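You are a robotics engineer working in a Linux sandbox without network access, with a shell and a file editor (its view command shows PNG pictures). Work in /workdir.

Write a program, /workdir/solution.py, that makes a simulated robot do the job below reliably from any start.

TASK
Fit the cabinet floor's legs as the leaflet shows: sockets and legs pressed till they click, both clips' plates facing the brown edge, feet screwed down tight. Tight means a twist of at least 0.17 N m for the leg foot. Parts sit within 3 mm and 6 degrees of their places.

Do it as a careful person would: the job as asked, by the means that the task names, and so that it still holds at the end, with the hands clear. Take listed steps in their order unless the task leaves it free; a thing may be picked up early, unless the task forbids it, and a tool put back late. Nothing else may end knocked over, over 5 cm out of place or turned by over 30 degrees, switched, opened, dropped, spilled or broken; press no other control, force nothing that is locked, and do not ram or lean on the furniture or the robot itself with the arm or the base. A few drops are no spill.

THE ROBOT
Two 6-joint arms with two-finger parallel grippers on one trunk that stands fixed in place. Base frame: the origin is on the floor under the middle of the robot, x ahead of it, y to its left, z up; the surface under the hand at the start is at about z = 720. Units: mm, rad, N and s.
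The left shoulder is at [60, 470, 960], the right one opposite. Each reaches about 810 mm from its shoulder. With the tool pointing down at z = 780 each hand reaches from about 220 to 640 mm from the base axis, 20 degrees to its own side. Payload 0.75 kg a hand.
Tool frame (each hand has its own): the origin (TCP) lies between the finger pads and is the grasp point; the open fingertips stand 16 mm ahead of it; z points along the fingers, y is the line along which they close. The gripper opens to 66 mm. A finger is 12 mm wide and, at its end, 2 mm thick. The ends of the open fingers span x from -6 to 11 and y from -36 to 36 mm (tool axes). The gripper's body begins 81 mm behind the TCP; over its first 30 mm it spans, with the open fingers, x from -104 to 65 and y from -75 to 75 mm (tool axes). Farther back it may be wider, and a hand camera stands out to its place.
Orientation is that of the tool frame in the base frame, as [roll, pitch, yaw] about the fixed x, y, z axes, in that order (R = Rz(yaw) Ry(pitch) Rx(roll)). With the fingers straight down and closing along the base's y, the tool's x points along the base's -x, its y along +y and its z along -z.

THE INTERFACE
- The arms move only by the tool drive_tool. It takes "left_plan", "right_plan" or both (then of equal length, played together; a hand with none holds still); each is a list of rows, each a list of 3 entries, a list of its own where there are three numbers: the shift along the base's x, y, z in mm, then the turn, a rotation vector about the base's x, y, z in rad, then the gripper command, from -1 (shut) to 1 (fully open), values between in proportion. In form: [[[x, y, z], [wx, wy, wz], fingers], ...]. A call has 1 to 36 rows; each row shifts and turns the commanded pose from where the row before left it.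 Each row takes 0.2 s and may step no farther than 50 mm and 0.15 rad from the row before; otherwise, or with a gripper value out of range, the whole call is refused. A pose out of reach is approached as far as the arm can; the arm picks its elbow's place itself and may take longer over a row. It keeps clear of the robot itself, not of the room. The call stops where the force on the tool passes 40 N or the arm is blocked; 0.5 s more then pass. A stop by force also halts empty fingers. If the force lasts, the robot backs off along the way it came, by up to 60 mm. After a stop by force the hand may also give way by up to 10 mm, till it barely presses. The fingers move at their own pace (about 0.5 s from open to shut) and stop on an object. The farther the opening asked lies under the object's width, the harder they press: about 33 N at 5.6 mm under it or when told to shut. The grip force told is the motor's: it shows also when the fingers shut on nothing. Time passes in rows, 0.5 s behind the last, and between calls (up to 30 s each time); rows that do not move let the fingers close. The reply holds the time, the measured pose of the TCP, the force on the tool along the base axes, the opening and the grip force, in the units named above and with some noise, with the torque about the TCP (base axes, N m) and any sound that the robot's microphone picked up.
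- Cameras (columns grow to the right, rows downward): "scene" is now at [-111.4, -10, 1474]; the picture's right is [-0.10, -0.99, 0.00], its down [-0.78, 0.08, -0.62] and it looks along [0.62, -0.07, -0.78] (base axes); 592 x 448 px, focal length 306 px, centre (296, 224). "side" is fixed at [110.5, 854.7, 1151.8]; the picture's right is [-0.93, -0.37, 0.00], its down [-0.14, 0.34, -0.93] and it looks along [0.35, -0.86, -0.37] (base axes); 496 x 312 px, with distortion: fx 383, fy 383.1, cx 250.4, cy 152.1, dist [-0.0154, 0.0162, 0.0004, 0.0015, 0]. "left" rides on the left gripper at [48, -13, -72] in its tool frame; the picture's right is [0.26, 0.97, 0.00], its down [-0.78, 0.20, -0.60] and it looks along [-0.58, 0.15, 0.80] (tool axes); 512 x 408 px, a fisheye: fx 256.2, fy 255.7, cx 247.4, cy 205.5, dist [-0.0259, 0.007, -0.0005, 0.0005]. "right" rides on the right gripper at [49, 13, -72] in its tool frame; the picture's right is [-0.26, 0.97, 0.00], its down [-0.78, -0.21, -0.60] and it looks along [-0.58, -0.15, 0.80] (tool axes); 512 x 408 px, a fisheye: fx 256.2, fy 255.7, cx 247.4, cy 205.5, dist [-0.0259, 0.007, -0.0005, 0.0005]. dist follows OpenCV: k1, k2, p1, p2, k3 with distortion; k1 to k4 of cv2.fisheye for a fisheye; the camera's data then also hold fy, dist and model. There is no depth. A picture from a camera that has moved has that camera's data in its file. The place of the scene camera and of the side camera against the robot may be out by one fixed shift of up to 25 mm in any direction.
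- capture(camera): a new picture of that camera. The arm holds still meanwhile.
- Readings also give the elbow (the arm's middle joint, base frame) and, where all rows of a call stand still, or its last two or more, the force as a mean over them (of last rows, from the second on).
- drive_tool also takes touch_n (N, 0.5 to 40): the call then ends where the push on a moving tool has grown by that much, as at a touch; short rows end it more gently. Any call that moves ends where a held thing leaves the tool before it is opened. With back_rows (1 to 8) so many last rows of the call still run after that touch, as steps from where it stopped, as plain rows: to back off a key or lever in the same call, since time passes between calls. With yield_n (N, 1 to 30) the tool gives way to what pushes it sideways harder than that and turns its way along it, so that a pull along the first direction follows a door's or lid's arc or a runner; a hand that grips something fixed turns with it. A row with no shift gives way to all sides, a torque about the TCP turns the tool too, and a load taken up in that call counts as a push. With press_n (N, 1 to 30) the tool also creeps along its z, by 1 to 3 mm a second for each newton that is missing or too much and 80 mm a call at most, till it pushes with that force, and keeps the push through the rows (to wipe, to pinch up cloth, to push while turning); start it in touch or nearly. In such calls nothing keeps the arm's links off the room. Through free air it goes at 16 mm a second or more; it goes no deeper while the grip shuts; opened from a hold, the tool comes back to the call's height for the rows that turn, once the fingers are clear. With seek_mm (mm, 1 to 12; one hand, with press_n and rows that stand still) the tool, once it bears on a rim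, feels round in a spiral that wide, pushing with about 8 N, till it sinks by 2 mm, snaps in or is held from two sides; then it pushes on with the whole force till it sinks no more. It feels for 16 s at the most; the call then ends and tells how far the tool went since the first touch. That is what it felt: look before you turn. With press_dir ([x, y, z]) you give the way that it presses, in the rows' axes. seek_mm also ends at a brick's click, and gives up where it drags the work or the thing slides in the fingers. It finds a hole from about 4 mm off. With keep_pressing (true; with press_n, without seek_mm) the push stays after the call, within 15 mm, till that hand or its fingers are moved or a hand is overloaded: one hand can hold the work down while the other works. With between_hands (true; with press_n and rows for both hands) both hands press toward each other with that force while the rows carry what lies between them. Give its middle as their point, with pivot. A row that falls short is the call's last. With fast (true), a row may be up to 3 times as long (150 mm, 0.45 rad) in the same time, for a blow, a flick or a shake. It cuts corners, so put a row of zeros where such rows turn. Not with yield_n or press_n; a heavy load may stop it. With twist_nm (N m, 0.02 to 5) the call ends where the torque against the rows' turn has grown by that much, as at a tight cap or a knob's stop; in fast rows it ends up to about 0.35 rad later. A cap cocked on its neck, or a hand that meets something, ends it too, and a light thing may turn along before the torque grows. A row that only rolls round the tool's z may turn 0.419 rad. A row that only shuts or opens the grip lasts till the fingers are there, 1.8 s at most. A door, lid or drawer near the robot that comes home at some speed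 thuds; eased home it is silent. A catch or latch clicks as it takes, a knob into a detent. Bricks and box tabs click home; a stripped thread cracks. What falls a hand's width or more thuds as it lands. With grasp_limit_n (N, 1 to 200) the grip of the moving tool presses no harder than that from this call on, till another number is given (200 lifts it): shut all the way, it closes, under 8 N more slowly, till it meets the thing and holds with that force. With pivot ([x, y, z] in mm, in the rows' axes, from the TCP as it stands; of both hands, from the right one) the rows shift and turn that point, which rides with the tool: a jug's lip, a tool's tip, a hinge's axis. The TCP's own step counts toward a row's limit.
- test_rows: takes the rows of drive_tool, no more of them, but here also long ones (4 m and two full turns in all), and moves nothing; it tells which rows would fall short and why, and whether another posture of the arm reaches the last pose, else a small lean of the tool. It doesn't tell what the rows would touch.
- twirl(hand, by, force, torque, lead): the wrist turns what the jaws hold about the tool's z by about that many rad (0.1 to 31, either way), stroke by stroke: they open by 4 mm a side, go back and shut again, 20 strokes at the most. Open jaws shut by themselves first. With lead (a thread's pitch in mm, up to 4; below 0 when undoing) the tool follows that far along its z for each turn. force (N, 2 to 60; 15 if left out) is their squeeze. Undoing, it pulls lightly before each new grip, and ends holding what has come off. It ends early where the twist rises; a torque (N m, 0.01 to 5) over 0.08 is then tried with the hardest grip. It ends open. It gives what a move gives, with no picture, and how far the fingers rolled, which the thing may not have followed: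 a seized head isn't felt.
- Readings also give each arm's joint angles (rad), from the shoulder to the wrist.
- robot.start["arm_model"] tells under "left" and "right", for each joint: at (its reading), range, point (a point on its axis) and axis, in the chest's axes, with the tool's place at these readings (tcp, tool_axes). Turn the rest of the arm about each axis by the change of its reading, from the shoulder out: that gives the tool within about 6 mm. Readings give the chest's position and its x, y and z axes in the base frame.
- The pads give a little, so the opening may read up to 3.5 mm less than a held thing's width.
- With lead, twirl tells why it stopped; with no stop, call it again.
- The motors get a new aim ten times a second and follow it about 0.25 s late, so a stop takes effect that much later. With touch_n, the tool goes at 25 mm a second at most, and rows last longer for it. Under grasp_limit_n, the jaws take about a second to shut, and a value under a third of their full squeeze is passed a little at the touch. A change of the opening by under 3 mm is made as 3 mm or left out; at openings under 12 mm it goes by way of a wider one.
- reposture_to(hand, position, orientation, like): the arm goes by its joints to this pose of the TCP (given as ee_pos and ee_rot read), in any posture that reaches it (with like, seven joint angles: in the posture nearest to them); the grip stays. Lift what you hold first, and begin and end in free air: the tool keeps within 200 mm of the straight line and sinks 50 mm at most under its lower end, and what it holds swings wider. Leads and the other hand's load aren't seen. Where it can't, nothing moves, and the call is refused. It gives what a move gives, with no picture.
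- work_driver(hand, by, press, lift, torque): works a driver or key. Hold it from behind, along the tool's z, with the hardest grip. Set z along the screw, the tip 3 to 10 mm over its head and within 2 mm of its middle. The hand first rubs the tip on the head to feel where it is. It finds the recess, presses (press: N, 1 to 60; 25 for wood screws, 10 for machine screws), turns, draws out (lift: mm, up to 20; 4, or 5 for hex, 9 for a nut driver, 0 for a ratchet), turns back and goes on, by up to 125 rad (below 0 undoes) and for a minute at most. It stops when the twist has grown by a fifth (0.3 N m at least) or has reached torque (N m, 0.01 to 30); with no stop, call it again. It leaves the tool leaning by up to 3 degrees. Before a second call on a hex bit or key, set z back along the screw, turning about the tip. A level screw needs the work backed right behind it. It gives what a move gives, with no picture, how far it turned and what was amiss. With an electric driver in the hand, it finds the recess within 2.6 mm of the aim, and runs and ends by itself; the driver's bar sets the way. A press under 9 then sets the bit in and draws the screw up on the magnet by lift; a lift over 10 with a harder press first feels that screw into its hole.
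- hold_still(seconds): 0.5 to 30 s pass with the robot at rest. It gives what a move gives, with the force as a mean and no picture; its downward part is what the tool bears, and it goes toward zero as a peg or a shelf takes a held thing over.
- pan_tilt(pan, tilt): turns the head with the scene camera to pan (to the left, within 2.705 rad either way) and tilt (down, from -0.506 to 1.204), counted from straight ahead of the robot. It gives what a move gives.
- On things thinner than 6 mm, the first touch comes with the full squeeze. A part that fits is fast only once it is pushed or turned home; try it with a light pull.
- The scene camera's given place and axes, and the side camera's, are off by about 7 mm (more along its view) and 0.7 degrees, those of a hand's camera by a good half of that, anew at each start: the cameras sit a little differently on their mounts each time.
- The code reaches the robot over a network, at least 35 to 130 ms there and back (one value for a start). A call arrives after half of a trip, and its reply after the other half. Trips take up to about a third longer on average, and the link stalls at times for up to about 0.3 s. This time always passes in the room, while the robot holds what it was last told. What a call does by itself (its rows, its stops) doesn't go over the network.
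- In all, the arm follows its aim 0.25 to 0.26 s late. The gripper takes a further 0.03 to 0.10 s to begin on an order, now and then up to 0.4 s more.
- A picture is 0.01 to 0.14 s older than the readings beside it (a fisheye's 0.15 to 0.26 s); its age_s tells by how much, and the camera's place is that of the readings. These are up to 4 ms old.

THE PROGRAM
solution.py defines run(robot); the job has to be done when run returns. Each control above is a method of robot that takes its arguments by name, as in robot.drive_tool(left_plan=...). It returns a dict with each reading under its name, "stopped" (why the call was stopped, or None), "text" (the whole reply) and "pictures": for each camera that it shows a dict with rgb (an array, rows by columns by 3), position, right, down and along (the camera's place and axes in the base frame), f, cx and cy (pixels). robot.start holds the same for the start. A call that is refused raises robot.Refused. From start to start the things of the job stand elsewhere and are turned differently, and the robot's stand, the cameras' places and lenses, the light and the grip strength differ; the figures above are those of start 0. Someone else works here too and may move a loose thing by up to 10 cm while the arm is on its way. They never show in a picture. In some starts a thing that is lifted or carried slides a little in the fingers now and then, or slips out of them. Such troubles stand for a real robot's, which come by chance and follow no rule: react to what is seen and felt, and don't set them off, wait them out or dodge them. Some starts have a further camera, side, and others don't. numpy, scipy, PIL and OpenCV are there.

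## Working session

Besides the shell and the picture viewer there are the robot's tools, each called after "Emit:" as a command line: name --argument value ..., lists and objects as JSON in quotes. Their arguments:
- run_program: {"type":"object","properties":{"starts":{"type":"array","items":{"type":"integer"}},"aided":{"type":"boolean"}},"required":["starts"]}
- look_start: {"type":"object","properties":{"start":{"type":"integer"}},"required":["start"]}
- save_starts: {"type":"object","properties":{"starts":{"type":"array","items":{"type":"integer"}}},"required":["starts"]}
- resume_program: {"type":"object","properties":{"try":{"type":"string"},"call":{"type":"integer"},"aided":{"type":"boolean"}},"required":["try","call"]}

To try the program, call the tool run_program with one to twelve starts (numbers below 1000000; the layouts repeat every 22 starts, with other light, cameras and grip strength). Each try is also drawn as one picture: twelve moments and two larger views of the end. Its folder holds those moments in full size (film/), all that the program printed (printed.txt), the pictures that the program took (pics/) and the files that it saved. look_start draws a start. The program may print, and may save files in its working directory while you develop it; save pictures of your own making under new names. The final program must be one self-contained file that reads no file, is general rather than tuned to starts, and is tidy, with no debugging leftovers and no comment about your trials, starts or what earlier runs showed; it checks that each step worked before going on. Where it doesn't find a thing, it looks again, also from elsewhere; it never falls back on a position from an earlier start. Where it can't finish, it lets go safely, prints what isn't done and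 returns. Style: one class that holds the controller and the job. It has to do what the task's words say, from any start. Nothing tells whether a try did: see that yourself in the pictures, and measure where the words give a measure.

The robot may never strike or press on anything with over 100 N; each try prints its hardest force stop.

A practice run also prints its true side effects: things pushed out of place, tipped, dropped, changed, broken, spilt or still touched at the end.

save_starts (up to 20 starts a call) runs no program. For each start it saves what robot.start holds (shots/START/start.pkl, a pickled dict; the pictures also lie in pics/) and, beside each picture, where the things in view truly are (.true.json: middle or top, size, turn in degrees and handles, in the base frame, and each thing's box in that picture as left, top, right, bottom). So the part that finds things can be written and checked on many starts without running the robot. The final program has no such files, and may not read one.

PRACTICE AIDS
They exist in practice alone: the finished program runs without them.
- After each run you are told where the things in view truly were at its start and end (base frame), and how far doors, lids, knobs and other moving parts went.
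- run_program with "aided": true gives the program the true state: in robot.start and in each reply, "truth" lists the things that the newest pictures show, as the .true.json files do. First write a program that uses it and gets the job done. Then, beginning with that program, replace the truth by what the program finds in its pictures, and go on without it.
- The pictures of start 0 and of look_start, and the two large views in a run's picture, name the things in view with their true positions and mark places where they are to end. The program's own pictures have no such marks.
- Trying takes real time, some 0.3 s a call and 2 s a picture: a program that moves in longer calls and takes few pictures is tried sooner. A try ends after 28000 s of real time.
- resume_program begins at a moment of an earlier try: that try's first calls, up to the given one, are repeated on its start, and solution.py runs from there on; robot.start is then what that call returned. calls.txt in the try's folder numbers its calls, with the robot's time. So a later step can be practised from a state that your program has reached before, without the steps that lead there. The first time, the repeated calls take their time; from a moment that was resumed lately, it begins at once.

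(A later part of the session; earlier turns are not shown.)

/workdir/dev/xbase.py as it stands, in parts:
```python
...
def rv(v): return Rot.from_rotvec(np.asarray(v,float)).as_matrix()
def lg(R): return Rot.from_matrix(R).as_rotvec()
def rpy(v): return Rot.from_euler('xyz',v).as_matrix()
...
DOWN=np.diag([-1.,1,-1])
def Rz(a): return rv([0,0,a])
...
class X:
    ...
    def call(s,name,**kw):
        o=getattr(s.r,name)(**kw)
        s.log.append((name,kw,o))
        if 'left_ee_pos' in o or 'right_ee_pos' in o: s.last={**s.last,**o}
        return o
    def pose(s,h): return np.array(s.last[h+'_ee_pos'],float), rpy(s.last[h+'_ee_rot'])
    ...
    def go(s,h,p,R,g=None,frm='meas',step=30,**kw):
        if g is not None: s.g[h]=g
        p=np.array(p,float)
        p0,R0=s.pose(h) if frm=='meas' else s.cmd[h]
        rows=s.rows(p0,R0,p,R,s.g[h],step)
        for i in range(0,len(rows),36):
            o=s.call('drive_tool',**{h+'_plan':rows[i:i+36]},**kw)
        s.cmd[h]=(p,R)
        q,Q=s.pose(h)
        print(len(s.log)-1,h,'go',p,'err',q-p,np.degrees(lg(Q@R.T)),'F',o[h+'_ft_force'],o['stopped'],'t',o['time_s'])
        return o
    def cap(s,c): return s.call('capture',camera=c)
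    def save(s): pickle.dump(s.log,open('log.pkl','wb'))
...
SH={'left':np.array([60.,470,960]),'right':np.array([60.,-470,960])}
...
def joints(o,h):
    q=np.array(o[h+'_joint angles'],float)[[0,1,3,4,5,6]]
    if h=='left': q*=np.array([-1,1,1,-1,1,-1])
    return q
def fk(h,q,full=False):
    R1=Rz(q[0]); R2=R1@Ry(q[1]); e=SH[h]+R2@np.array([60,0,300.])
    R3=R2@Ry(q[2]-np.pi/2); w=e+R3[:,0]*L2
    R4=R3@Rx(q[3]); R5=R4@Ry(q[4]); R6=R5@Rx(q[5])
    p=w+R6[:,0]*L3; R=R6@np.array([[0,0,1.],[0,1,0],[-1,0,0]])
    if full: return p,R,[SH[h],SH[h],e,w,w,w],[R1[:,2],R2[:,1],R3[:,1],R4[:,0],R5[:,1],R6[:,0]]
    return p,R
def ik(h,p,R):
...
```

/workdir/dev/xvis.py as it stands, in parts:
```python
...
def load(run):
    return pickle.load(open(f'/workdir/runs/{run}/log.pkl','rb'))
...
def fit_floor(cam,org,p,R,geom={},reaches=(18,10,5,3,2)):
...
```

View /workdir/tmp/a.png

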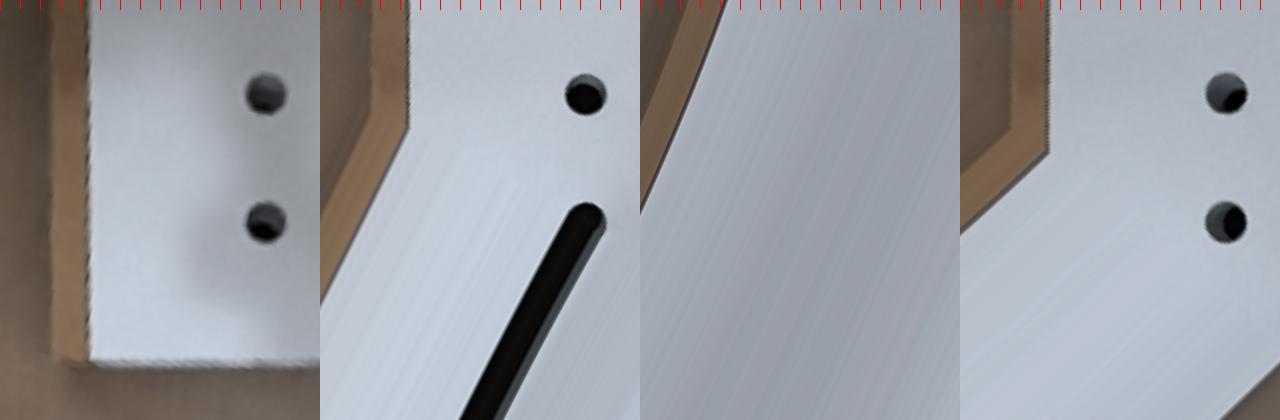

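```bash
cd /workdir/dev; cat > cal3.py <<'EOF'
exec(open('/workdir/dev/xvis.py').read())
out=pickle.load(open('/workdir/tmp/cal2.pkl','rb'))
geom=dict(hx=112.25,hy=190,ox=68.15,oy=139.65,sp=16,r=4.8)
for d in out:
    d['org']=d['org']+[2.75,0,0]
    d['p'],d['R'],d['I']=fit_floor(d['cam'],d['org'],d['p']+[2.75,0,0],d['R'],geom,reaches=(3,2)); d['nh']=sum((d['I']['K']==k).sum()>=7 for k in range(4,12))
    d['cam'].rgb=None
pickle.dump(out,open('/workdir/tmp/cal3.pkl','wb'))
EOF
python3 cal3.py; cat > cal4.py <<'EOF'
exec(open('/workdir/dev/xvis.py').read())
out=pickle.load(open('/workdir/tmp/cal3.pkl','rb'))
CP={'left':np.array([48.8,-13,-72.1]),'right':np.array([48.8,13,-72.1])}
def CR(h):
    s=1 if h=='left' else -1
    M=np.array([[0.2560*s,-0.7760,-0.5765],[0.9667,0.2055*s,0.1527*s],[0,-0.5963,0.8028]]); u,_,vt=np.linalg.svd(M); return u@vt
def grav(h,q):
    p,R,O,A=fk(h,q,True)
    ms=[(0.8,(O[1]+O[2])/2,2),(0.7,(O[2]+O[3])/2,3),(0.8,O[3]+R[:,2]*85+R[:,0]*(-5),6)]
    return np.array([sum(np.cross(c-O[j],[0,0,-9.81*m])@A[j]/1000 for m,c,n in ms if j<n) for j in range(6)])
def fit(D,h,names):
    sizes=dict(off=6,mount=6,sag=6,play=6,base=6,gain=6,dirn=6,sin=12)
    sd=dict(off=np.full(6,.03),mount=np.r_[[4]*3,[.01]*3],sag=np.full(6,.02),play=np.full(6,.02),base=np.r_[[3]*3,[.01]*3],gain=np.full(6,.02),dirn=np.full(6,.01),sin=np.full(12,.01))
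    S=np.concatenate([sd[n] for n in names])
    def un(x):
        x=x*S;o={n:np.zeros(sizes[n]) for n in sizes};k=0
        for n in names:o[n]=x[k:k+sizes[n]];k+=sizes[n]
        return o
    def res(x,raw=False):
        o=un(x);e=[]
        for d in D:
            q=d['q'];g=d['g']
            p,R=fk(h,q+o['off']+o['sag']*g+o['play']*np.tanh(g/.05)+o['gain']*(q-[0,.3,1.3,0,1.3,0])+o['dirn']*d['dir']+o['sin'][:6]*np.sin(2*q)+o['sin'][6:]*np.cos(2*q))
            B=rv(o['base'][3:]); p=SH[h]+B@(p-SH[h])+o['base'][:3]; R=B@R
            pc=p+R@(CP[h]+o['mount'][:3]);Rc=R@rv(o['mount'][3:])@CR(h)
            e.append(np.r_[pc-d['p'],lg(Rc@d['R'].T)*200])
        e=np.array(e)
        return e if raw else np.r_[e.ravel(),x]
    s=least_squares(res,np.zeros(len(S)),loss='soft_l1'); e=res(s.x,True)
    return un(s.x),e
if __name__=='__main__':
  for run in ('003_start0','003_start2','003_start4'):
    L=load(run)
    for h in ('left','right'):
        D=[d for d in out if d['run']==run and d['h']==h and d['nh']>=3]
        for d in D:
            cam=d['cam']; Rt=cam.R@CR(h).T; pt=cam.p-Rt@CP[h]
            d['q']=joints(d['r'],h); d['g']=grav(h,d['q'])
            prev=[o for n,k,o in L[:d['i']-2] if 'left_ee_pos' in o][-1]
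            d['dir']=np.tanh((d['q']-joints(prev,h))/.03)
        print(run,h,len(D))
        for names in (['off','mount'],['off','mount','sag'],['off','mount','sag','play'],['off','mount','sag','play','dirn'],['off','mount','sag','play','base','gain']):
            o,e=fit(D,h,names); print('   ',names[2:],np.sqrt((e**2).mean(0)))
            if len(names)==5:
                for n in names: print('        ',n,np.degrees(o[n]) if n!='mount' else np.r_[o[n][:3],np.degrees(o[n][3:])])
EOF
time python3 cal4.py
```

```text
003_start0 left 17
    [] [1.34 1.27 0.68 0.51 0.8  0.24]
    ['sag'] [1.33 1.29 0.5  0.54 0.84 0.24]
    ['sag', 'play'] [1.33 1.29 0.49 0.53 0.84 0.24]
    ['sag', 'play', 'dirn'] [1.32 1.27 0.5  0.53 0.83 0.24]
         off [ 1.62  0.65 -0.14 -3.61  2.68 -0.02]
         mount [ 0.    1.29 -3.33 -0.16  0.26 -0.02]
         sag [-0.   -0.05 -0.21 -0.23 -0.11 -0.  ]
         play [-0.    0.28 -0.06  0.06  0.07 -0.02]
         dirn [-0.01  0.01  0.02  0.04  0.05  0.02]
    ['sag', 'play', 'base', 'gain'] [1.16 1.11 0.37 0.32 0.66 0.25]
003_start0 right 20
    [] [0.55 0.85 0.59 0.42 0.73 0.27]
    ['sag'] [0.54 0.79 0.54 0.35 0.78 0.26]
    ['sag', 'play'] [0.55 0.75 0.54 0.33 0.77 0.27]
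    ['sag', 'play', 'dirn'] [0.55 0.75 0.52 0.33 0.76 0.28]
         off [ 0.68  0.18 -0.32 -1.37 -0.63  0.12]
         mount [-8.44 -1.38  1.8  -0.15 -0.31  0.02]
         sag [ 0.   -0.04  0.21 -0.16 -0.05 -0.01]
         play [ 0.    0.08 -0.14 -0.16  0.06 -0.22]
         dirn [ 0.01 -0.01 -0.02 -0.01 -0.03  0.01]
    ['sag', 'play', 'base', 'gain'] [0.4  0.64 0.36 0.33 0.64 0.23]
003_start2 left 22
    [] [1.47 3.18 1.24 0.83 0.42 1.71]
    ['sag'] [1.47 3.14 1.24 0.82 0.4  1.65]
    ['sag', 'play'] [1.47 3.15 1.24 0.81 0.38 1.62]
    ['sag', 'play', 'dirn'] [1.5  3.12 1.21 0.85 0.4  1.6 ]
         off [ 1.01 -0.42  0.31 -2.61 -0.52 -0.6 ]
         mount [ 0.71 -1.83 -2.96 -0.13  0.03 -0.04]
         sag [ 0.    0.02  0.13 -0.3   0.18 -0.01]
         play [ 0.   -0.18  0.14 -0.03 -0.08 -0.19]
         dirn [ 0.01 -0.01 -0.04  0.02  0.01  0.  ]
    ['sag', 'play', 'base', 'gain'] [1.35 3.01 1.05 0.86 0.32 1.67]
003_start2 right 25
    [] [0.79 0.99 0.95 0.46 0.6  0.54]
    ['sag'] [0.77 0.96 0.95 0.41 0.53 0.54]
    ['sag', 'play'] [0.77 0.95 0.96 0.39 0.49 0.55]
    ['sag', 'play', 'dirn'] [0.77 0.96 0.95 0.38 0.47 0.55]
         off [ 0.55 -0.44  0.14 -0.93 -0.89 -1.16]
         mount [-1.04  3.8   2.96 -0.44 -0.01 -0.17]
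         sag [ 0.    0.03  0.14 -0.03  0.42 -0.01]
         play [-0.   -0.19  0.06 -0.04  0.04 -0.2 ]
         dirn [ 0.01 -0.    0.01 -0.    0.02 -0.03]
    ['sag', 'play', 'base', 'gain'] [0.71 0.65 0.58 0.32 0.37 0.52]
003_start4 left 22
    [] [1.06 1.32 0.97 0.38 0.79 0.51]
    ['sag'] [1.05 1.32 0.88 0.35 0.86 0.49]
    ['sag', 'play'] [1.05 1.31 0.88 0.34 0.87 0.49]
    ['sag', 'play', 'dirn'] [1.07 1.21 0.87 0.37 0.81 0.44]
         off [ 0.03  0.61 -0.25  0.37  0.96  1.09]
         mount [ 0.47  1.2  -2.04 -0.2  -0.25  0.08]
         sag [-0.   -0.04 -0.06 -0.41  0.17  0.02]
         play [-0.    0.26 -0.11  0.01  0.06  0.5 ]
         dirn [-0.04  0.02  0.   -0.01  0.09 -0.09]
    ['sag', 'play', 'base', 'gain'] [0.92 1.38 0.43 0.27 0.66 0.31]
003_start4 right 22
    [] [0.5  0.61 0.6  0.26 0.34 0.31]
    ['sag'] [0.47 0.61 0.54 0.26 0.32 0.3 ]
    ['sag', 'play'] [0.48 0.59 0.54 0.25 0.34 0.28]
    ['sag', 'play', 'dirn'] [0.47 0.47 0.54 0.26 0.32 0.26]
         off [ 0.15 -0.26  0.17 -0.01 -0.79  1.93]
         mount [-2.88  2.89  0.13 -0.01 -0.54  0.09]
         sag [ 0.    0.02  0.08 -0.15 -0.04 -0.01]
         play [ 0.   -0.12  0.07 -0.   -0.09 -0.09]
         dirn [-0.04  0.01 -0.   -0.03 -0.01 -0.01]
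    ['sag', 'play', 'base', 'gain'] [0.41 0.46 0.35 0.2  0.29 0.22]
real	0m22.374s
user	0m22.468s
sys	0m0.096s
```

```bash
cd /workdir/dev; cat > fr1.py <<'EOF'
exec(open('/workdir/dev/cal4.py').read().split("def fit(")[0])
for run in ('003_start0','003_start2','003_start4'):
    L=load(run)
    for h in ('left','right'):
        p=np.array(L[0][2][h+'_ee_pos']);R=rpy(L[0][2][h+'_ee_rot']); rows=[]
        for i,(n,k,o) in enumerate(L):
            if n=='drive_tool' and h+'_plan' in k:
                tr=[]
                for r in k[h+'_plan']: p=p+r[0];R=rv(r[1])@R; tr.append(ik(h,p,R))
                if tr[-1] is None or len(tr)<3 or tr[-3] is None or i+1>=len(L) or L[i+1][0]!='hold_still': continue
                q=joints(o,h);q2=joints(L[i+1][2],h)
                rows.append(np.r_[np.degrees(q-tr[-1]),np.degrees(tr[-1]-tr[-3]),np.degrees(q2-q),grav(h,q)])
        rows=np.array(rows); print(run,h,'creep',np.abs(rows[:,12:18]).max(0))
        for j in range(6):
            m=np.abs(rows[:,6+j])>1; A=np.c_[np.ones(m.sum()),np.sign(rows[m,6+j]),rows[m,18+j]]
            c=np.linalg.lstsq(A.T@A+np.diag([0,0,.01]),A.T@rows[m,j],rcond=None)[0]; print('   j',j,c,'res',round(np.std(rows[m,j]-A@c),2),'g',rows[:,18+j].min().round(1),rows[:,18+j].max().round(1))
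        if run=='003_start2' and h=='right':
            for j in (1,2,4): print(np.c_[rows[:,6+j],rows[:,j],rows[:,18+j]][np.argsort(rows[:,6+j])].T)
EOF
python3 fr1.py
```

```text
003_start0 left creep [0.11 0.29 0.63 0.57 0.29 0.34]
   j 0 [0.26 0.04 0.  ] res 0.18 g 0.0 0.0
   j 1 [-4.14 -1.09  0.59] res 0.55 g 5.8 8.7
   j 2 [ 4.66 -0.81 -1.54] res 1.17 g 2.7 3.6
   j 3 [-1.43 -0.05  5.52] res 0.32 g -0.2 0.3
   j 4 [ 1.4  -0.27  0.82] res 1.22 g -0.1 0.3
   j 5 [ 0.64 -0.26  7.46] res 0.56 g -0.0 0.0
003_start0 right creep [0.11 0.29 0.57 0.63 0.34 0.4 ]
   j 0 [ 0.04 -0.05  0.  ] res 0.28 g 0.0 0.0
   j 1 [-0.46 -0.74  0.08] res 0.26 g 5.0 8.6
   j 2 [ 1.18 -0.85 -0.17] res 0.44 g 2.5 3.4
   j 3 [-0.11 -0.37 -1.94] res 1.26 g -0.3 0.2
   j 4 [-0.27 -0.33  1.18] res 0.47 g -0.0 0.3
   j 5 [ 0.18  0.02 14.2 ] res 1.13 g -0.0 0.0
003_start2 left creep [0.11 0.34 0.8  0.29 0.4  0.4 ]
   j 0 [0.31 0.01 0.  ] res 0.22 g 0.0 0.0
   j 1 [-0.19 -0.85  0.18] res 0.54 g 6.6 8.7
   j 2 [ 5.79 -0.28 -2.05] res 1.11 g 2.9 3.5
   j 3 [-0.95 -0.32  0.03] res 0.61 g -0.4 0.3
   j 4 [ 1.66 -0.3  -6.41] res 1.04 g -0.0 0.3
   j 5 [ 0.68 -0.2   7.79] res 0.61 g -0.0 0.0
003_start2 right creep [0.   0.29 0.57 0.34 0.4  0.29]
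   j 0 [-0.26 -0.01  0.  ] res 0.21 g 0.0 0.0
   j 1 [-3.26 -1.04  0.52] res 0.44 g 4.5 8.7
   j 2 [ 3.4  -0.56 -1.15] res 0.92 g 2.9 3.5
   j 3 [ 1.24 -0.12  3.64] res 0.38 g -0.4 0.1
   j 4 [ 0.64 -0.21  0.43] res 0.9 g -0.1 0.3
   j 5 [-0.42  0.09  6.21] res 0.61 g -0.0 0.0
[[-6.73 -4.42 -4.13 -3.64 -2.99 -2.73 -1.93 -0.5  -0.23  0.17  0.28  0.68  1.7   2.57  2.7   4.29  6.28 12.98 13.11 14.01 14.48]
 [ 1.42  0.77  0.26  1.93  1.88  1.1   1.83  0.99  0.97 -0.25  0.07 -0.19  0.2  -0.07 -0.42 -0.7  -0.38 -0.14 -0.78  0.67  1.35]
 [ 7.09  5.84  4.49  6.82  8.26  7.07  7.75  6.89  7.58  6.65  6.75  6.48  8.55  8.35  8.46  7.78  7.99  8.58  7.22  8.01  8.73]]
[[-23.66 -22.64 -22.09 -21.44 -13.04 -11.07  -5.93  -3.06  -2.05  -1.95  -1.56   0.04   0.31   1.1    4.15   4.77   4.84   6.1    6.33  10.36  12.48]
 [ -2.23  -1.08   1.7    0.2    0.75   1.09   0.72   0.06  -0.69  -0.29   0.66  -0.7   -0.29  -2.15  -1.67  -0.13  -0.33  -0.9   -0.    -0.73  -0.09]
 [  3.39   3.41   3.41   3.41   3.3    3.43   3.51   2.96   3.39   3.46   3.34   3.4    3.39   3.25   3.36   3.24   2.86   3.2    3.09   2.91   3.01]]
[[-11.57 -11.36  -6.74  -6.42  -5.89  -3.05  -2.15  -1.9   -1.    -0.53   4.21   5.01   5.63   6.37   6.48   8.24   8.42   8.62  10.21  15.4   16.87]
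 [  0.56   1.17   1.05  -0.09   1.31   2.01  -0.04   0.07   2.01   2.45   0.66  -0.12   1.09  -0.69   1.05   2.58   0.38   1.12  -0.09  -1.28   0.2 ]
 [  0.15   0.09   0.1    0.08   0.18   0.11  -0.05   0.01   0.31  -0.     0.02   0.13   0.01   0.07   0.01   0.01   0.01   0.03  -0.     0.19   0.04]]
003_start4 left creep [0.11 0.23 0.4  0.34 0.23 0.11]
   j 0 [ 0.29 -0.08  0.  ] res 0.2 g 0.0 0.0
   j 1 [-1.66 -0.88  0.34] res 0.38 g 4.2 7.8
   j 2 [ 0.36 -0.56 -0.1 ] res 0.64 g 2.5 3.5
   j 3 [-0.95 -0.3   2.66] res 0.3 g -0.1 0.3
   j 4 [ 0.43 -0.2   2.08] res 0.66 g -0.0 0.4
   j 5 [0.84 0.21 3.77] res 0.89 g -0.0 0.0
003_start4 right creep [0.11 0.23 0.46 0.52 0.34 0.29]
   j 0 [-0.15 -0.03  0.  ] res 0.19 g 0.0 0.0
   j 1 [-3.2  -1.13  0.5 ] res 0.86 g 5.9 9.0
   j 2 [-5.5  -0.26  1.54] res 1.63 g 3.0 3.5
   j 3 [ 1.04 -0.43  1.32] res 0.64 g -0.2 0.3
   j 4 [ 1.34 -0.36 -7.23] res 1.29 g -0.1 0.3
   j 5 [-0.65 -0.32  8.44] res 0.73 g -0.0 0.0
```

```bash
cd /workdir/dev; sed -i "s/^        print(len(s.log)-1,h,'go'/        say(len(s.log)-1,h,'go'/" xbase.py; cat >> xbase.py <<'EOF'
def say(*a):
    with open('out.txt','a') as f: print(*a,file=f)
EOF
cat > e3.py <<'EOF'
def run(robot):
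    x=X(robot); h='left'
    def step(d,w=(0,0,0),n=1,still=1,tag='',**kw):
        o=x.call('drive_tool',left_plan=[[list(np.array(d,float)/n),list(np.array(w,float)/n),x.g[h]]]*n+[[[0,0,0],[0,0,0],x.g[h]]]*still,**kw)
        p,R=x.cmd[h]; x.cmd[h]=(p+d,rv(w)@R); q,Q=x.pose(h)
        say(len(x.log)-1,tag,'cmd',x.cmd[h][0]-P0,'meas',q-P0,'rot',np.degrees(lg(Q@R0.T)),'F',o[h+'_ft_force'],'T',o[h+'_wrist_torque'],o['stopped'],o['time_s'])
        return o
    try:
        x.go('right',[300,-450,1000],DOWN,frm='cmd')
        P0=np.array([500.,90,790]); R0=Rz(-0.6)@DOWN
        x.go(h,P0+[0,0,40],R0,frm='cmd',g=-1); x.go(h,P0,R0,frm='cmd')
        for i in range(3): step([0,0,0],still=2)
        for ax in (2,0):
            for s in [3]*6+[-3]*6:
                step(np.eye(3)[ax]*s)
        x.cap(h)
        say('press by position')
        step([0,0,-20])
        for i in range(10):
            step([0,0,-6],still=2); 
            if i%3==0: x.cap(h)
            if abs(x.last['left_ft_force'][2])>30: break
        x.cap(h)
        for i in range(4): step([0,0,15],still=2)
        x.go(h,P0+[0,0,10],R0,frm='cmd'); x.cap(h)
        say('touch'); o=step([0,0,-50],n=10,still=0,touch_n=5); say(o['text'].split('\n')[:3]); step([0,0,0]); step([0,0,10]); step([0,0,10])
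        say('press'); o=step([0,0,0],n=15,still=0,press_n=10); say([l for l in o['text'].split('\n') if not l.startswith(('left_','right_','chest','head'))]); step([0,0,0]); 
        o=step([0,0,0],n=15,still=0,press_n=30); step([0,0,0]); step([0,0,10]); step([0,0,10]); step([0,0,10]); step([0,0,30])
    finally:
        x.save()
EOF
cat xbase.py e3.py > ../solution.py
```

```text
(no output)
```

Emit:
run_program --starts '[0]'

```text
start 0: the program ran to its end; ended at 66 s after 61 calls; force stops 0; side effects: none; picture: runs/004_start0/film.png
truly, at the start (base frame, mm): toe-kick clip middle [315.0, 182.0, 739.0], turned -64.0 degrees; toe-kick clip middle [267.0, -167.0, 727.0], turned 21.0 degrees; leg socket middle [612.0, 342.0, 749.0], turned 64.0 degrees; cabinet leg middle [341.0, 298.0, 748.0], turned -57.0 degrees; leg foot middle [378.0, 418.0, 735.0], turned -96.0 degrees; leg socket middle [287.0, -300.0, 743.0], turned 0.0 degrees; cabinet leg middle [413.0, -451.0, 748.0], turned 105.0 degrees; leg foot middle [634.0, -378.0, 735.0], turned 40.0 degrees; leg socket middle [472.0, 421.0, 737.0], turned 3.0 degrees; cabinet leg middle [466.0, 287.0, 748.0], turned 14.0 degrees; leg foot middle [590.0, 215.0, 747.0], turned 115.0 degrees; leg socket middle [364.0, -547.0, 737.0], turned -56.0 degrees; cabinet leg middle [507.0, -601.0, 736.0], turned -139.0 degrees; leg foot middle [451.0, -306.0, 747.0], turned 155.0 degrees; cabinet floor middle [460.0, -60.0, 741.0], turned -90.0 degrees; cabinet legs kit board middle [460.0, -60.0, 734.0], turned -90.0 degrees
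truly, at the end (base frame, mm): toe-kick clip middle [315.0, 182.0, 739.0], turned -65.0 degrees; toe-kick clip middle [267.0, -167.0, 727.0], turned 21.0 degrees; leg socket middle [612.0, 342.0, 749.0], turned 63.0 degrees; cabinet leg middle [341.0, 298.0, 748.0], turned -57.0 degrees; leg foot middle [378.0, 418.0, 735.0], turned -96.0 degrees; leg socket middle [287.0, -300.0, 743.0], turned 0.0 degrees; cabinet leg middle [413.0, -451.0, 748.0], turned 105.0 degrees; leg foot middle [634.0, -378.0, 735.0], turned 40.0 degrees; leg socket middle [472.0, 421.0, 737.0], turned 3.0 degrees; cabinet leg middle [466.0, 287.0, 748.0], turned 14.0 degrees; leg foot middle [590.0, 215.0, 747.0], turned 115.0 degrees; leg socket middle [364.0, -547.0, 737.0], turned -56.0 degrees; cabinet leg middle [507.0, -601.0, 736.0], turned -139.0 degrees; leg foot middle [451.0, -306.0, 747.0], turned 155.0 degrees; cabinet floor middle [460.0, -60.0, 741.0], turned -90.0 degrees; cabinet legs kit board middle [460.0, -60.0, 734.0], turned -90.0 degrees
```

```bash
cd /workdir; cat runs/004_start0/out.txt
```

```text
1 right go [ 300. -450. 1000.] err [4.4 2.2 4.7] [ 0.44 -0.17  0.32] F [1.1, -0.2, 1.2] None t 2.2
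2 left go [500.  90. 830.] err [-3.   4.7  0.1] [-0.13  1.2   0.37] F [-4.0, 4.5, -1.2] None t 4.9
3 left go [500.  90. 790.] err [-0.7  2.8  5.3] [-0.58  0.74  0.37] F [2.0, -1.5, 1.4] None t 5.9
4  cmd [0. 0. 0.] meas [-1.   3.2  4.1] rot [-0.51  0.83  0.37] F [0.8, -2.4, 1.2] T [0.03, 0.06, -0.02] None 7.0
5  cmd [0. 0. 0.] meas [-1.2  3.3  3.7] rot [-0.51  0.83  0.37] F [0.7, -1.6, 1.2] T [0.05, 0.05, 0.03] None 8.2
6  cmd [0. 0. 0.] meas [-1.5  3.3  3.1] rot [-0.51  0.83  0.37] F [1.1, -0.5, 1.8] T [0.11, 0.02, 0.0] None 9.4
7  cmd [0. 0. 3.] meas [-2.5  4.7  1.3] rot [-0.19  1.1   0.26] F [1.7, -1.4, 0.6] T [0.02, 0.1, -0.01] None 10.3
8  cmd [0. 0. 6.] meas [-2.8  4.9  0.9] rot [-0.17  1.23  0.2 ] F [2.3, -1.8, -0.3] T [-0.01, 0.03, -0.01] None 11.3
9  cmd [0. 0. 9.] meas [-4.   5.7  1. ] rot [-0.01  1.47  0.2 ] F [-1.1, 0.6, 0.0] T [-0.06, -0.03, 0.01] None 12.2
10  cmd [ 0.  0. 12.] meas [-5.   6.5  1.7] rot [0.31 1.73 0.21] F [-2.5, 2.3, -0.5] T [-0.07, -0.06, 0.02] None 13.2
11  cmd [ 0.  0. 15.] meas [-5.4  6.7  2.2] rot [0.4  1.87 0.21] F [0.1, 0.3, -0.9] T [-0.05, -0.02, 0.02] None 14.2
12  cmd [ 0.  0. 18.] meas [-6.5  7.3  2.7] rot [0.63 2.21 0.15] F [-0.7, 1.3, -1.4] T [-0.06, -0.02, -0.01] None 15.1
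13  cmd [ 0.  0. 15.] meas [-5.7  6.7  4.2] rot [0.53 2.06 0.21] F [1.6, -0.3, 0.1] T [0.01, 0.06, -0.02] None 16.1
14  cmd [ 0.  0. 12.] meas [-4.7  5.9  4.5] rot [0.31 1.73 0.21] F [-0.1, -0.1, -0.2] T [0.08, 0.04, 0.05] None 17.1
15  cmd [0. 0. 9.] meas [-4.   4.4  4.5] rot [0.04 1.43 0.09] F [-0.1, -0.2, 0.1] T [0.03, 0.07, -0.01] None 18.0
16  cmd [0. 0. 6.] meas [-3.5  3.4  4.2] rot [-0.13  1.2   0.09] F [-0.1, -0.3, 0.1] T [0.03, 0.08, -0.01] None 19.0
17  cmd [0. 0. 3.] meas [-2.9  2.9  4.2] rot [-0.32  0.91  0.08] F [-1.5, 2.1, 1.1] T [0.05, 0.06, 0.01] None 19.9
18  cmd [0. 0. 0.] meas [-2.   2.4  3. ] rot [-0.48  0.68  0.08] F [2.0, -1.4, 0.7] T [0.04, 0.0, 0.04] None 20.9
19  cmd [3. 0. 0.] meas [-1.9  2.3  0.8] rot [-0.29  0.96 -0.03] F [-4.3, 4.1, 0.6] T [-0.06, -0.05, 0.0] None 21.9
20  cmd [6. 0. 0.] meas [0.7 2.2 0.5] rot [-0.29  0.96 -0.03] F [-4.0, 4.1, -0.1] T [-0.06, -0.07, 0.06] None 22.8
21  cmd [9. 0. 0.] meas [3.6 2.2 1.3] rot [-0.37  0.95 -0.09] F [-4.9, 3.6, 0.4] T [-0.06, -0.04, 0.01] None 23.8
22  cmd [12.  0.  0.] meas [6.9 1.9 0.7] rot [-0.37  0.95 -0.09] F [-4.7, 3.7, 0.2] T [-0.04, -0.04, 0.0] None 24.7
23  cmd [15.  0.  0.] meas [9.9 1.7 0. ] rot [-0.32  0.91 -0.03] F [-5.3, 4.0, 0.6] T [-0.08, -0.05, 0.04] None 25.7
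24  cmd [18.  0.  0.] meas [12.6  2.1  0.4] rot [-0.25  1.01 -0.03] F [-4.8, 3.8, 1.0] T [-0.06, -0.05, 0.01] None 26.6
25  cmd [15.  0.  0.] meas [ 9.6  4.4 -8.6] rot [ 0.25  1.64 -0.02] F [4.7, -3.1, -0.4] T [0.03, 0.04, -0.02] None 27.6
26  cmd [12.  0.  0.] meas [  6.4   7.2 -15.1] rot [ 0.58  2.03 -0.02] F [5.8, -5.5, -1.5] T [0.02, 0.04, 0.0] None 28.6
27  cmd [9. 0. 0.] meas [  2.8   5.9 -14.5] rot [ 0.59  2.03 -0.19] F [5.5, -4.6, -0.9] T [0.05, 0.06, 0.03] None 29.5
28  cmd [6. 0. 0.] meas [  0.2   6.2 -14.8] rot [ 0.54  2.06 -0.14] F [4.6, -4.6, -1.9] T [0.04, 0.03, 0.0] None 30.5
29  cmd [3. 0. 0.] meas [ -2.1   6.1 -14.9] rot [ 0.54  2.06 -0.14] F [5.8, -4.9, -1.1] T [0.05, 0.06, -0.01] None 31.5
30  cmd [0. 0. 0.] meas [ -5.7   6.8 -14.7] rot [ 0.63  2.   -0.14] F [5.4, -4.7, -1.4] T [0.06, 0.04, -0.01] None 32.4
press by position
32  cmd [  0.   0. -20.] meas [ -2.8   3.9 -18.6] rot [-0.35  0.87 -0.15] F [0.8, 0.1, 0.6] T [0.07, 0.06, 0.01] None 33.4
33  cmd [  0.   0. -26.] meas [ -2.1   3.5 -21.5] rot [-0.51  0.63 -0.15] F [-0.4, 0.0, 1.5] T [0.04, 0.08, 0.01] None 34.6
35  cmd [  0.   0. -32.] meas [ -2.3   3.7 -25.3] rot [-0.51  0.63 -0.15] F [-1.7, 2.9, 9.0] T [0.09, 0.09, 0.02] None 35.8
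36  cmd [  0.   0. -38.] meas [ -1.5   3.  -25.3] rot [-0.71  0.35 -0.09] F [-5.6, 4.9, 13.0] T [0.09, 0.14, 0.0] None 37.0
37  cmd [  0.   0. -44.] meas [ -0.9   2.5 -25.4] rot [-0.87  0.32 -0.04] F [-7.8, 8.6, 19.9] T [0.14, 0.17, -0.02] None 38.1
39  cmd [  0.   0. -50.] meas [  0.8   0.9 -25.5] rot [-1.13 -0.06  0.08] F [-11.2, 9.7, 23.9] T [0.2, 0.21, -0.04] None 39.4
40  cmd [  0.   0. -56.] meas [  2.7  -0.9 -25.6] rot [-1.51 -0.42  0.07] F [-13.3, 11.4, 27.3] T [0.1, 0.21, -0.01] None 40.5
41  cmd [  0.   0. -62.] meas [  4.4  -2.3 -25.5] rot [-1.98 -1.01  0.06] F [-10.8, 9.5, 31.5] T [0.17, 0.21, 0.0] None 41.7
44  cmd [  0.   0. -47.] meas [  4.2  -2.4 -25.2] rot [-1.91 -0.91  0.06] F [-2.8, 3.6, 17.3] T [-0.05, -0.05, 0.0] None 43.0
45  cmd [  0.   0. -32.] meas [  1.6  -0.2 -25. ] rot [-1.28 -0.09  0.07] F [2.4, -2.2, 4.7] T [-0.08, -0.14, 0.03] None 44.1
46  cmd [  0.   0. -17.] meas [ -3.4   4.1 -25. ] rot [-0.12  1.2  -0.03] F [5.1, -4.0, -0.3] T [-0.09, -0.06, 0.02] None 45.3
47  cmd [ 0.  0. -2.] meas [ -6.2   6.1 -16.5] rot [ 0.46  1.84 -0.02] F [3.1, -2.3, -2.6] T [-0.07, 0.0, -0.03] None 46.4
48 left go [500.  90. 800.] err [ -6.8   6.6 -15.8] [0.54 2.06 0.04] F [3.2, -2.1, -1.5] None t 47.2
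touch
50  cmd [  0.   0. -40.] meas [ -2.5   3.4 -25. ] rot [-0.32  0.71 -0.03] F [0.3, 0.2, -0.7] T [-0.09, -0.05, -0.01] stopped in row 10 (left hand): the force on the tool changed by as much as was asked; the commanded pose now lies on the row's line, as far along as the tool got 49.8
['time_s: 49.8', 'left_ee_pos: [497.5, 93.4, 765.0]', 'left_ee_rot: [-3.13, -0.007, 2.541]']
51  cmd [  0.   0. -40.] meas [ -4.3   4.5 -25. ] rot [-0.09  1.24  0.03] F [2.8, -3.0, 0.5] T [0.09, 0.04, 0.02] None 50.8
52  cmd [  0.   0. -30.] meas [ -7.1   6.5 -24.7] rot [ 0.54  2.06 -0.02] F [-1.0, 1.0, -0.8] T [-0.05, -0.09, 0.01] None 51.8
53  cmd [  0.   0. -20.] meas [ -8.2   7.5 -19.4] rot [ 0.84  2.41 -0.02] F [0.2, 0.6, -2.5] T [-0.02, -0.08, 0.04] None 52.7
press
54  cmd [  0.   0. -20.] meas [ -1.1   1.8 -25.2] rot [-0.83  0.57  0.08] F [-1.7, 1.8, 11.8] T [0.1, 0.11, -0.03] None 56.3
['time_s: 56.3', "left joints allow a turn about the tool's z of: [3.142, -2.967]"]
55  cmd [  0.   0. -20.] meas [ -1.1   1.8 -25.2] rot [-0.83  0.57  0.08] F [-1.0, 2.0, 12.3] T [0.1, 0.13, 0.04] None 57.2
56  cmd [  0.   0. -20.] meas [  3.8  -2.8 -25.5] rot [-1.97 -0.6   0.18] F [-14.0, 12.0, 30.9] T [0.19, 0.19, 0.0] None 60.8
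57  cmd [  0.   0. -20.] meas [  3.9  -2.9 -25.5] rot [-1.97 -0.6   0.18] F [-12.0, 11.4, 30.4] T [0.18, 0.2, 0.04] None 61.8
58  cmd [  0.   0. -10.] meas [  3.9  -3.  -25.4] rot [-1.97 -0.6   0.18] F [-5.6, 5.7, 24.9] T [0.05, 0.11, 0.01] None 62.7
59  cmd [0. 0. 0.] meas [  3.6  -2.9 -25.2] rot [-1.97 -0.6   0.18] F [2.1, -1.1, 14.7] T [-0.01, -0.02, 0.03] None 63.7
60  cmd [ 0.  0. 10.] meas [  1.7  -1.4 -25. ] rot [-1.62 -0.07  0.07] F [6.4, -4.7, 6.9] T [-0.09, -0.1, -0.03] None 64.7
61  cmd [ 0.  0. 40.] meas [ -5.9   4.8 -15.2] rot [ 0.23  1.92 -0.02] F [4.0, -4.5, -0.9] T [-0.09, -0.05, 0.02] None 65.6
```

```bash
cd /workdir/dev; cat > e4.py <<'EOF'
def run(robot):
    x=X(robot); h='left'; rec=[]
    fl=[t for t in robot.start['truth'] if t['name']=='cabinet floor'][0]['centre']
    def jgo(c,n=1,still=2,tag=''):
        c0=ik(h,*x.cmd[h]); rows=[]; p0,R0=x.cmd[h]
        for k in range(1,n+1):
            p,R=fk(h,c0+(c-c0)*k/n); rows.append([(p-p0).tolist(),lg(R@R0.T).tolist(),x.g[h]]); p0,R0=p,R
        o=x.call('drive_tool',left_plan=rows+[[[0,0,0],[0,0,0],x.g[h]]]*still); x.cmd[h]=(p0,R0)
        rec.append((tag,c,ik(h,*x.pose(h)),o[h+'_ft_force'],o[h+'_wrist_torque'],o['stopped'],o['time_s'])); return o
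    try:
        x.go('right',[300,-450,1000],DOWN,frm='cmd')
        P0=np.array([fl[0]-20,fl[1]+150,830.]); R0=Rz(-0.6)@DOWN
        o=x.call('reposture_to',hand=h,position=P0.tolist(),orientation=Rot.from_matrix(R0).as_euler('xyz').tolist()); x.cmd[h]=(P0,R0); say(o['text']); say(x.pose(h)[0]-P0)
        x.g[h]=-1; q0=ik(h,P0,R0); jgo(q0)
        for j in range(6):
            for a in (1,2,3,2.5,2,1.5,1,.5,0,-1,-2,-1.5,-1,-.5,0):
                jgo(q0+np.eye(6)[j]*np.radians(a),tag=f'j{j}')
        for j in (1,):
            jgo(q0+np.eye(6)[j]*np.radians(3),tag='creep')
            for i in range(4): jgo(q0+np.eye(6)[j]*np.radians(3),still=10,tag='creep')
        P1=np.array([P0[0],P0[1],757.]); q1=ik(h,P1,R0); jgo(ik(h,P1+[0,0,25],R0),n=4); x.cap(h); jgo(q1,n=4,tag='touch'); x.cap(h)
        K=np.array([43,265,227,10,37,10.4])
        p,R,O,A=fk(h,q1,True); J=np.array([np.r_[np.cross(A[j],p+R[:,2]*16-O[j])/1000,A[j]] for j in range(6)]).T
        hd=np.array([np.cos(q1[0]),np.sin(q1[0]),0]); sd=np.array([-hd[1],hd[0],0])
        for f in ((0,0,5,0),(0,0,10,0),(0,0,15,0),(0,0,20,0),(0,0,25,0),(4,0,25,0),(8,0,25,0),(0,0,25,0),(-4,0,25,0),(-8,0,25,0),(0,0,25,0),(0,1,25,0),(0,2,25,0),(0,0,25,0),(0,-1,25,0),(0,-2,25,0),(0,0,25,0),(0,0,15,0),(0,0,5,0)):
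            W=np.r_[hd*f[0]+sd*f[1]-np.array([0,0,f[2]]),0,0,0]; jgo(q1+J.T@W/K,n=2,tag=f'f{f}')
            if f[2]==25 and (f[0] in(8,-8) or f[1] in (2,-2)) : x.cap(h)
        jgo(q0,n=5)
    finally:
        pickle.dump(rec,open('rec.pkl','wb')); x.save()
EOF
cat xbase.py e4.py > ../solution.py
```

```text
(no output)
```

Emit:
run_program --starts '[0,4]' --aided true

```text
start 0: the program ran to its end; ended at 154 s after 126 calls; force stops 1, the hardest at 41 N; side effects: none; picture: runs/005_start0/film.png
truly, at the start (base frame, mm): toe-kick clip middle [315.0, 182.0, 739.0], turned -64.0 degrees; toe-kick clip middle [267.0, -167.0, 727.0], turned 21.0 degrees; leg socket middle [612.0, 342.0, 749.0], turned 64.0 degrees; cabinet leg middle [341.0, 298.0, 748.0], turned -57.0 degrees; leg foot middle [378.0, 418.0, 735.0], turned -96.0 degrees; leg socket middle [287.0, -300.0, 743.0], turned 0.0 degrees; cabinet leg middle [413.0, -451.0, 748.0], turned 105.0 degrees; leg foot middle [634.0, -378.0, 735.0], turned 40.0 degrees; leg socket middle [472.0, 421.0, 737.0], turned 3.0 degrees; cabinet leg middle [466.0, 287.0, 748.0], turned 14.0 degrees; leg foot middle [590.0, 215.0, 747.0], turned 115.0 degrees; leg socket middle [364.0, -547.0, 737.0], turned -56.0 degrees; cabinet leg middle [507.0, -601.0, 736.0], turned -139.0 degrees; leg foot middle [451.0, -306.0, 747.0], turned 155.0 degrees; cabinet floor middle [460.0, -60.0, 741.0], turned -90.0 degrees; cabinet legs kit board middle [460.0, -60.0, 734.0], turned -90.0 degrees
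truly, at the end (base frame, mm): toe-kick clip middle [315.0, 182.0, 739.0], turned -65.0 degrees; toe-kick clip middle [267.0, -167.0, 727.0], turned 21.0 degrees; leg socket middle [612.0, 342.0, 749.0], turned 63.0 degrees; cabinet leg middle [341.0, 298.0, 748.0], turned -57.0 degrees; leg foot middle [378.0, 418.0, 735.0], turned -96.0 degrees; leg socket middle [287.0, -300.0, 743.0], turned 0.0 degrees; cabinet leg middle [413.0, -451.0, 748.0], turned 105.0 degrees; leg foot middle [634.0, -378.0, 735.0], turned 40.0 degrees; leg socket middle [472.0, 421.0, 737.0], turned 3.0 degrees; cabinet leg middle [466.0, 287.0, 748.0], turned 14.0 degrees; leg foot middle [590.0, 215.0, 747.0], turned 115.0 degrees; leg socket middle [364.0, -547.0, 737.0], turned -56.0 degrees; cabinet leg middle [507.0, -601.0, 736.0], turned -139.0 degrees; leg foot middle [451.0, -306.0, 747.0], turned 155.0 degrees; cabinet floor middle [460.0, -60.0, 741.0], turned -90.0 degrees; cabinet legs kit board middle [460.0, -60.0, 734.0], turned -90.0 degrees

start 4: the program ran to its end; ended at 157 s after 126 calls; force stops 1, the hardest at 45 N; side effects: none; picture: runs/005_start4/film.png
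truly, at the start (base frame, mm): toe-kick clip middle [636.0, 295.0, 736.0], turned 70.0 degrees; toe-kick clip middle [498.0, -261.0, 739.0], turned 44.0 degrees; leg socket middle [424.0, 337.0, 749.0], turned 172.0 degrees; cabinet leg middle [613.0, 427.0, 748.0], turned -1.0 degrees; leg foot middle [547.0, 496.0, 735.0], turned 133.0 degrees; leg socket middle [422.0, -385.0, 749.0], turned -179.0 degrees; cabinet leg middle [307.0, -392.0, 748.0], turned -173.0 degrees; leg foot middle [612.0, -425.0, 735.0], turned 146.0 degrees; leg socket middle [545.0, 295.0, 751.0], turned -90.0 degrees; cabinet leg middle [576.0, 364.0, 748.0], turned 117.0 degrees; leg foot middle [302.0, 479.0, 747.0], turned -62.0 degrees; leg socket middle [643.0, -230.0, 741.0], turned -36.0 degrees; cabinet leg middle [389.0, -277.0, 748.0], turned 78.0 degrees; leg foot middle [526.0, -398.0, 747.0], turned 39.0 degrees; cabinet floor middle [460.0, 40.0, 741.0], turned -90.0 degrees; cabinet legs kit board middle [460.0, 40.0, 734.0], turned -90.0 degrees
truly, at the end (base frame, mm): toe-kick clip middle [637.0, 295.0, 736.0], turned 70.0 degrees; toe-kick clip middle [498.0, -261.0, 739.0], turned 44.0 degrees; leg socket middle [424.0, 337.0, 749.0], turned 172.0 degrees; cabinet leg middle [613.0, 427.0, 748.0], turned -1.0 degrees; leg foot middle [547.0, 496.0, 735.0], turned 133.0 degrees; leg socket middle [422.0, -385.0, 749.0], turned -179.0 degrees; cabinet leg middle [307.0, -392.0, 748.0], turned -173.0 degrees; leg foot middle [612.0, -425.0, 735.0], turned 146.0 degrees; leg socket middle [545.0, 295.0, 751.0], turned -90.0 degrees; cabinet leg middle [576.0, 364.0, 748.0], turned 117.0 degrees; leg foot middle [302.0, 479.0, 747.0], turned -62.0 degrees; leg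 socket middle [643.0, -230.0, 741.0], turned -36.0 degrees; cabinet leg middle [389.0, -277.0, 748.0], turned 78.0 degrees; leg foot middle [526.0, -398.0, 747.0], turned 39.0 degrees; cabinet floor middle [460.0, 40.0, 741.0], turned -90.0 degrees; cabinet legs kit board middle [460.0, 40.0, 734.0], turned -90.0 degrees
```

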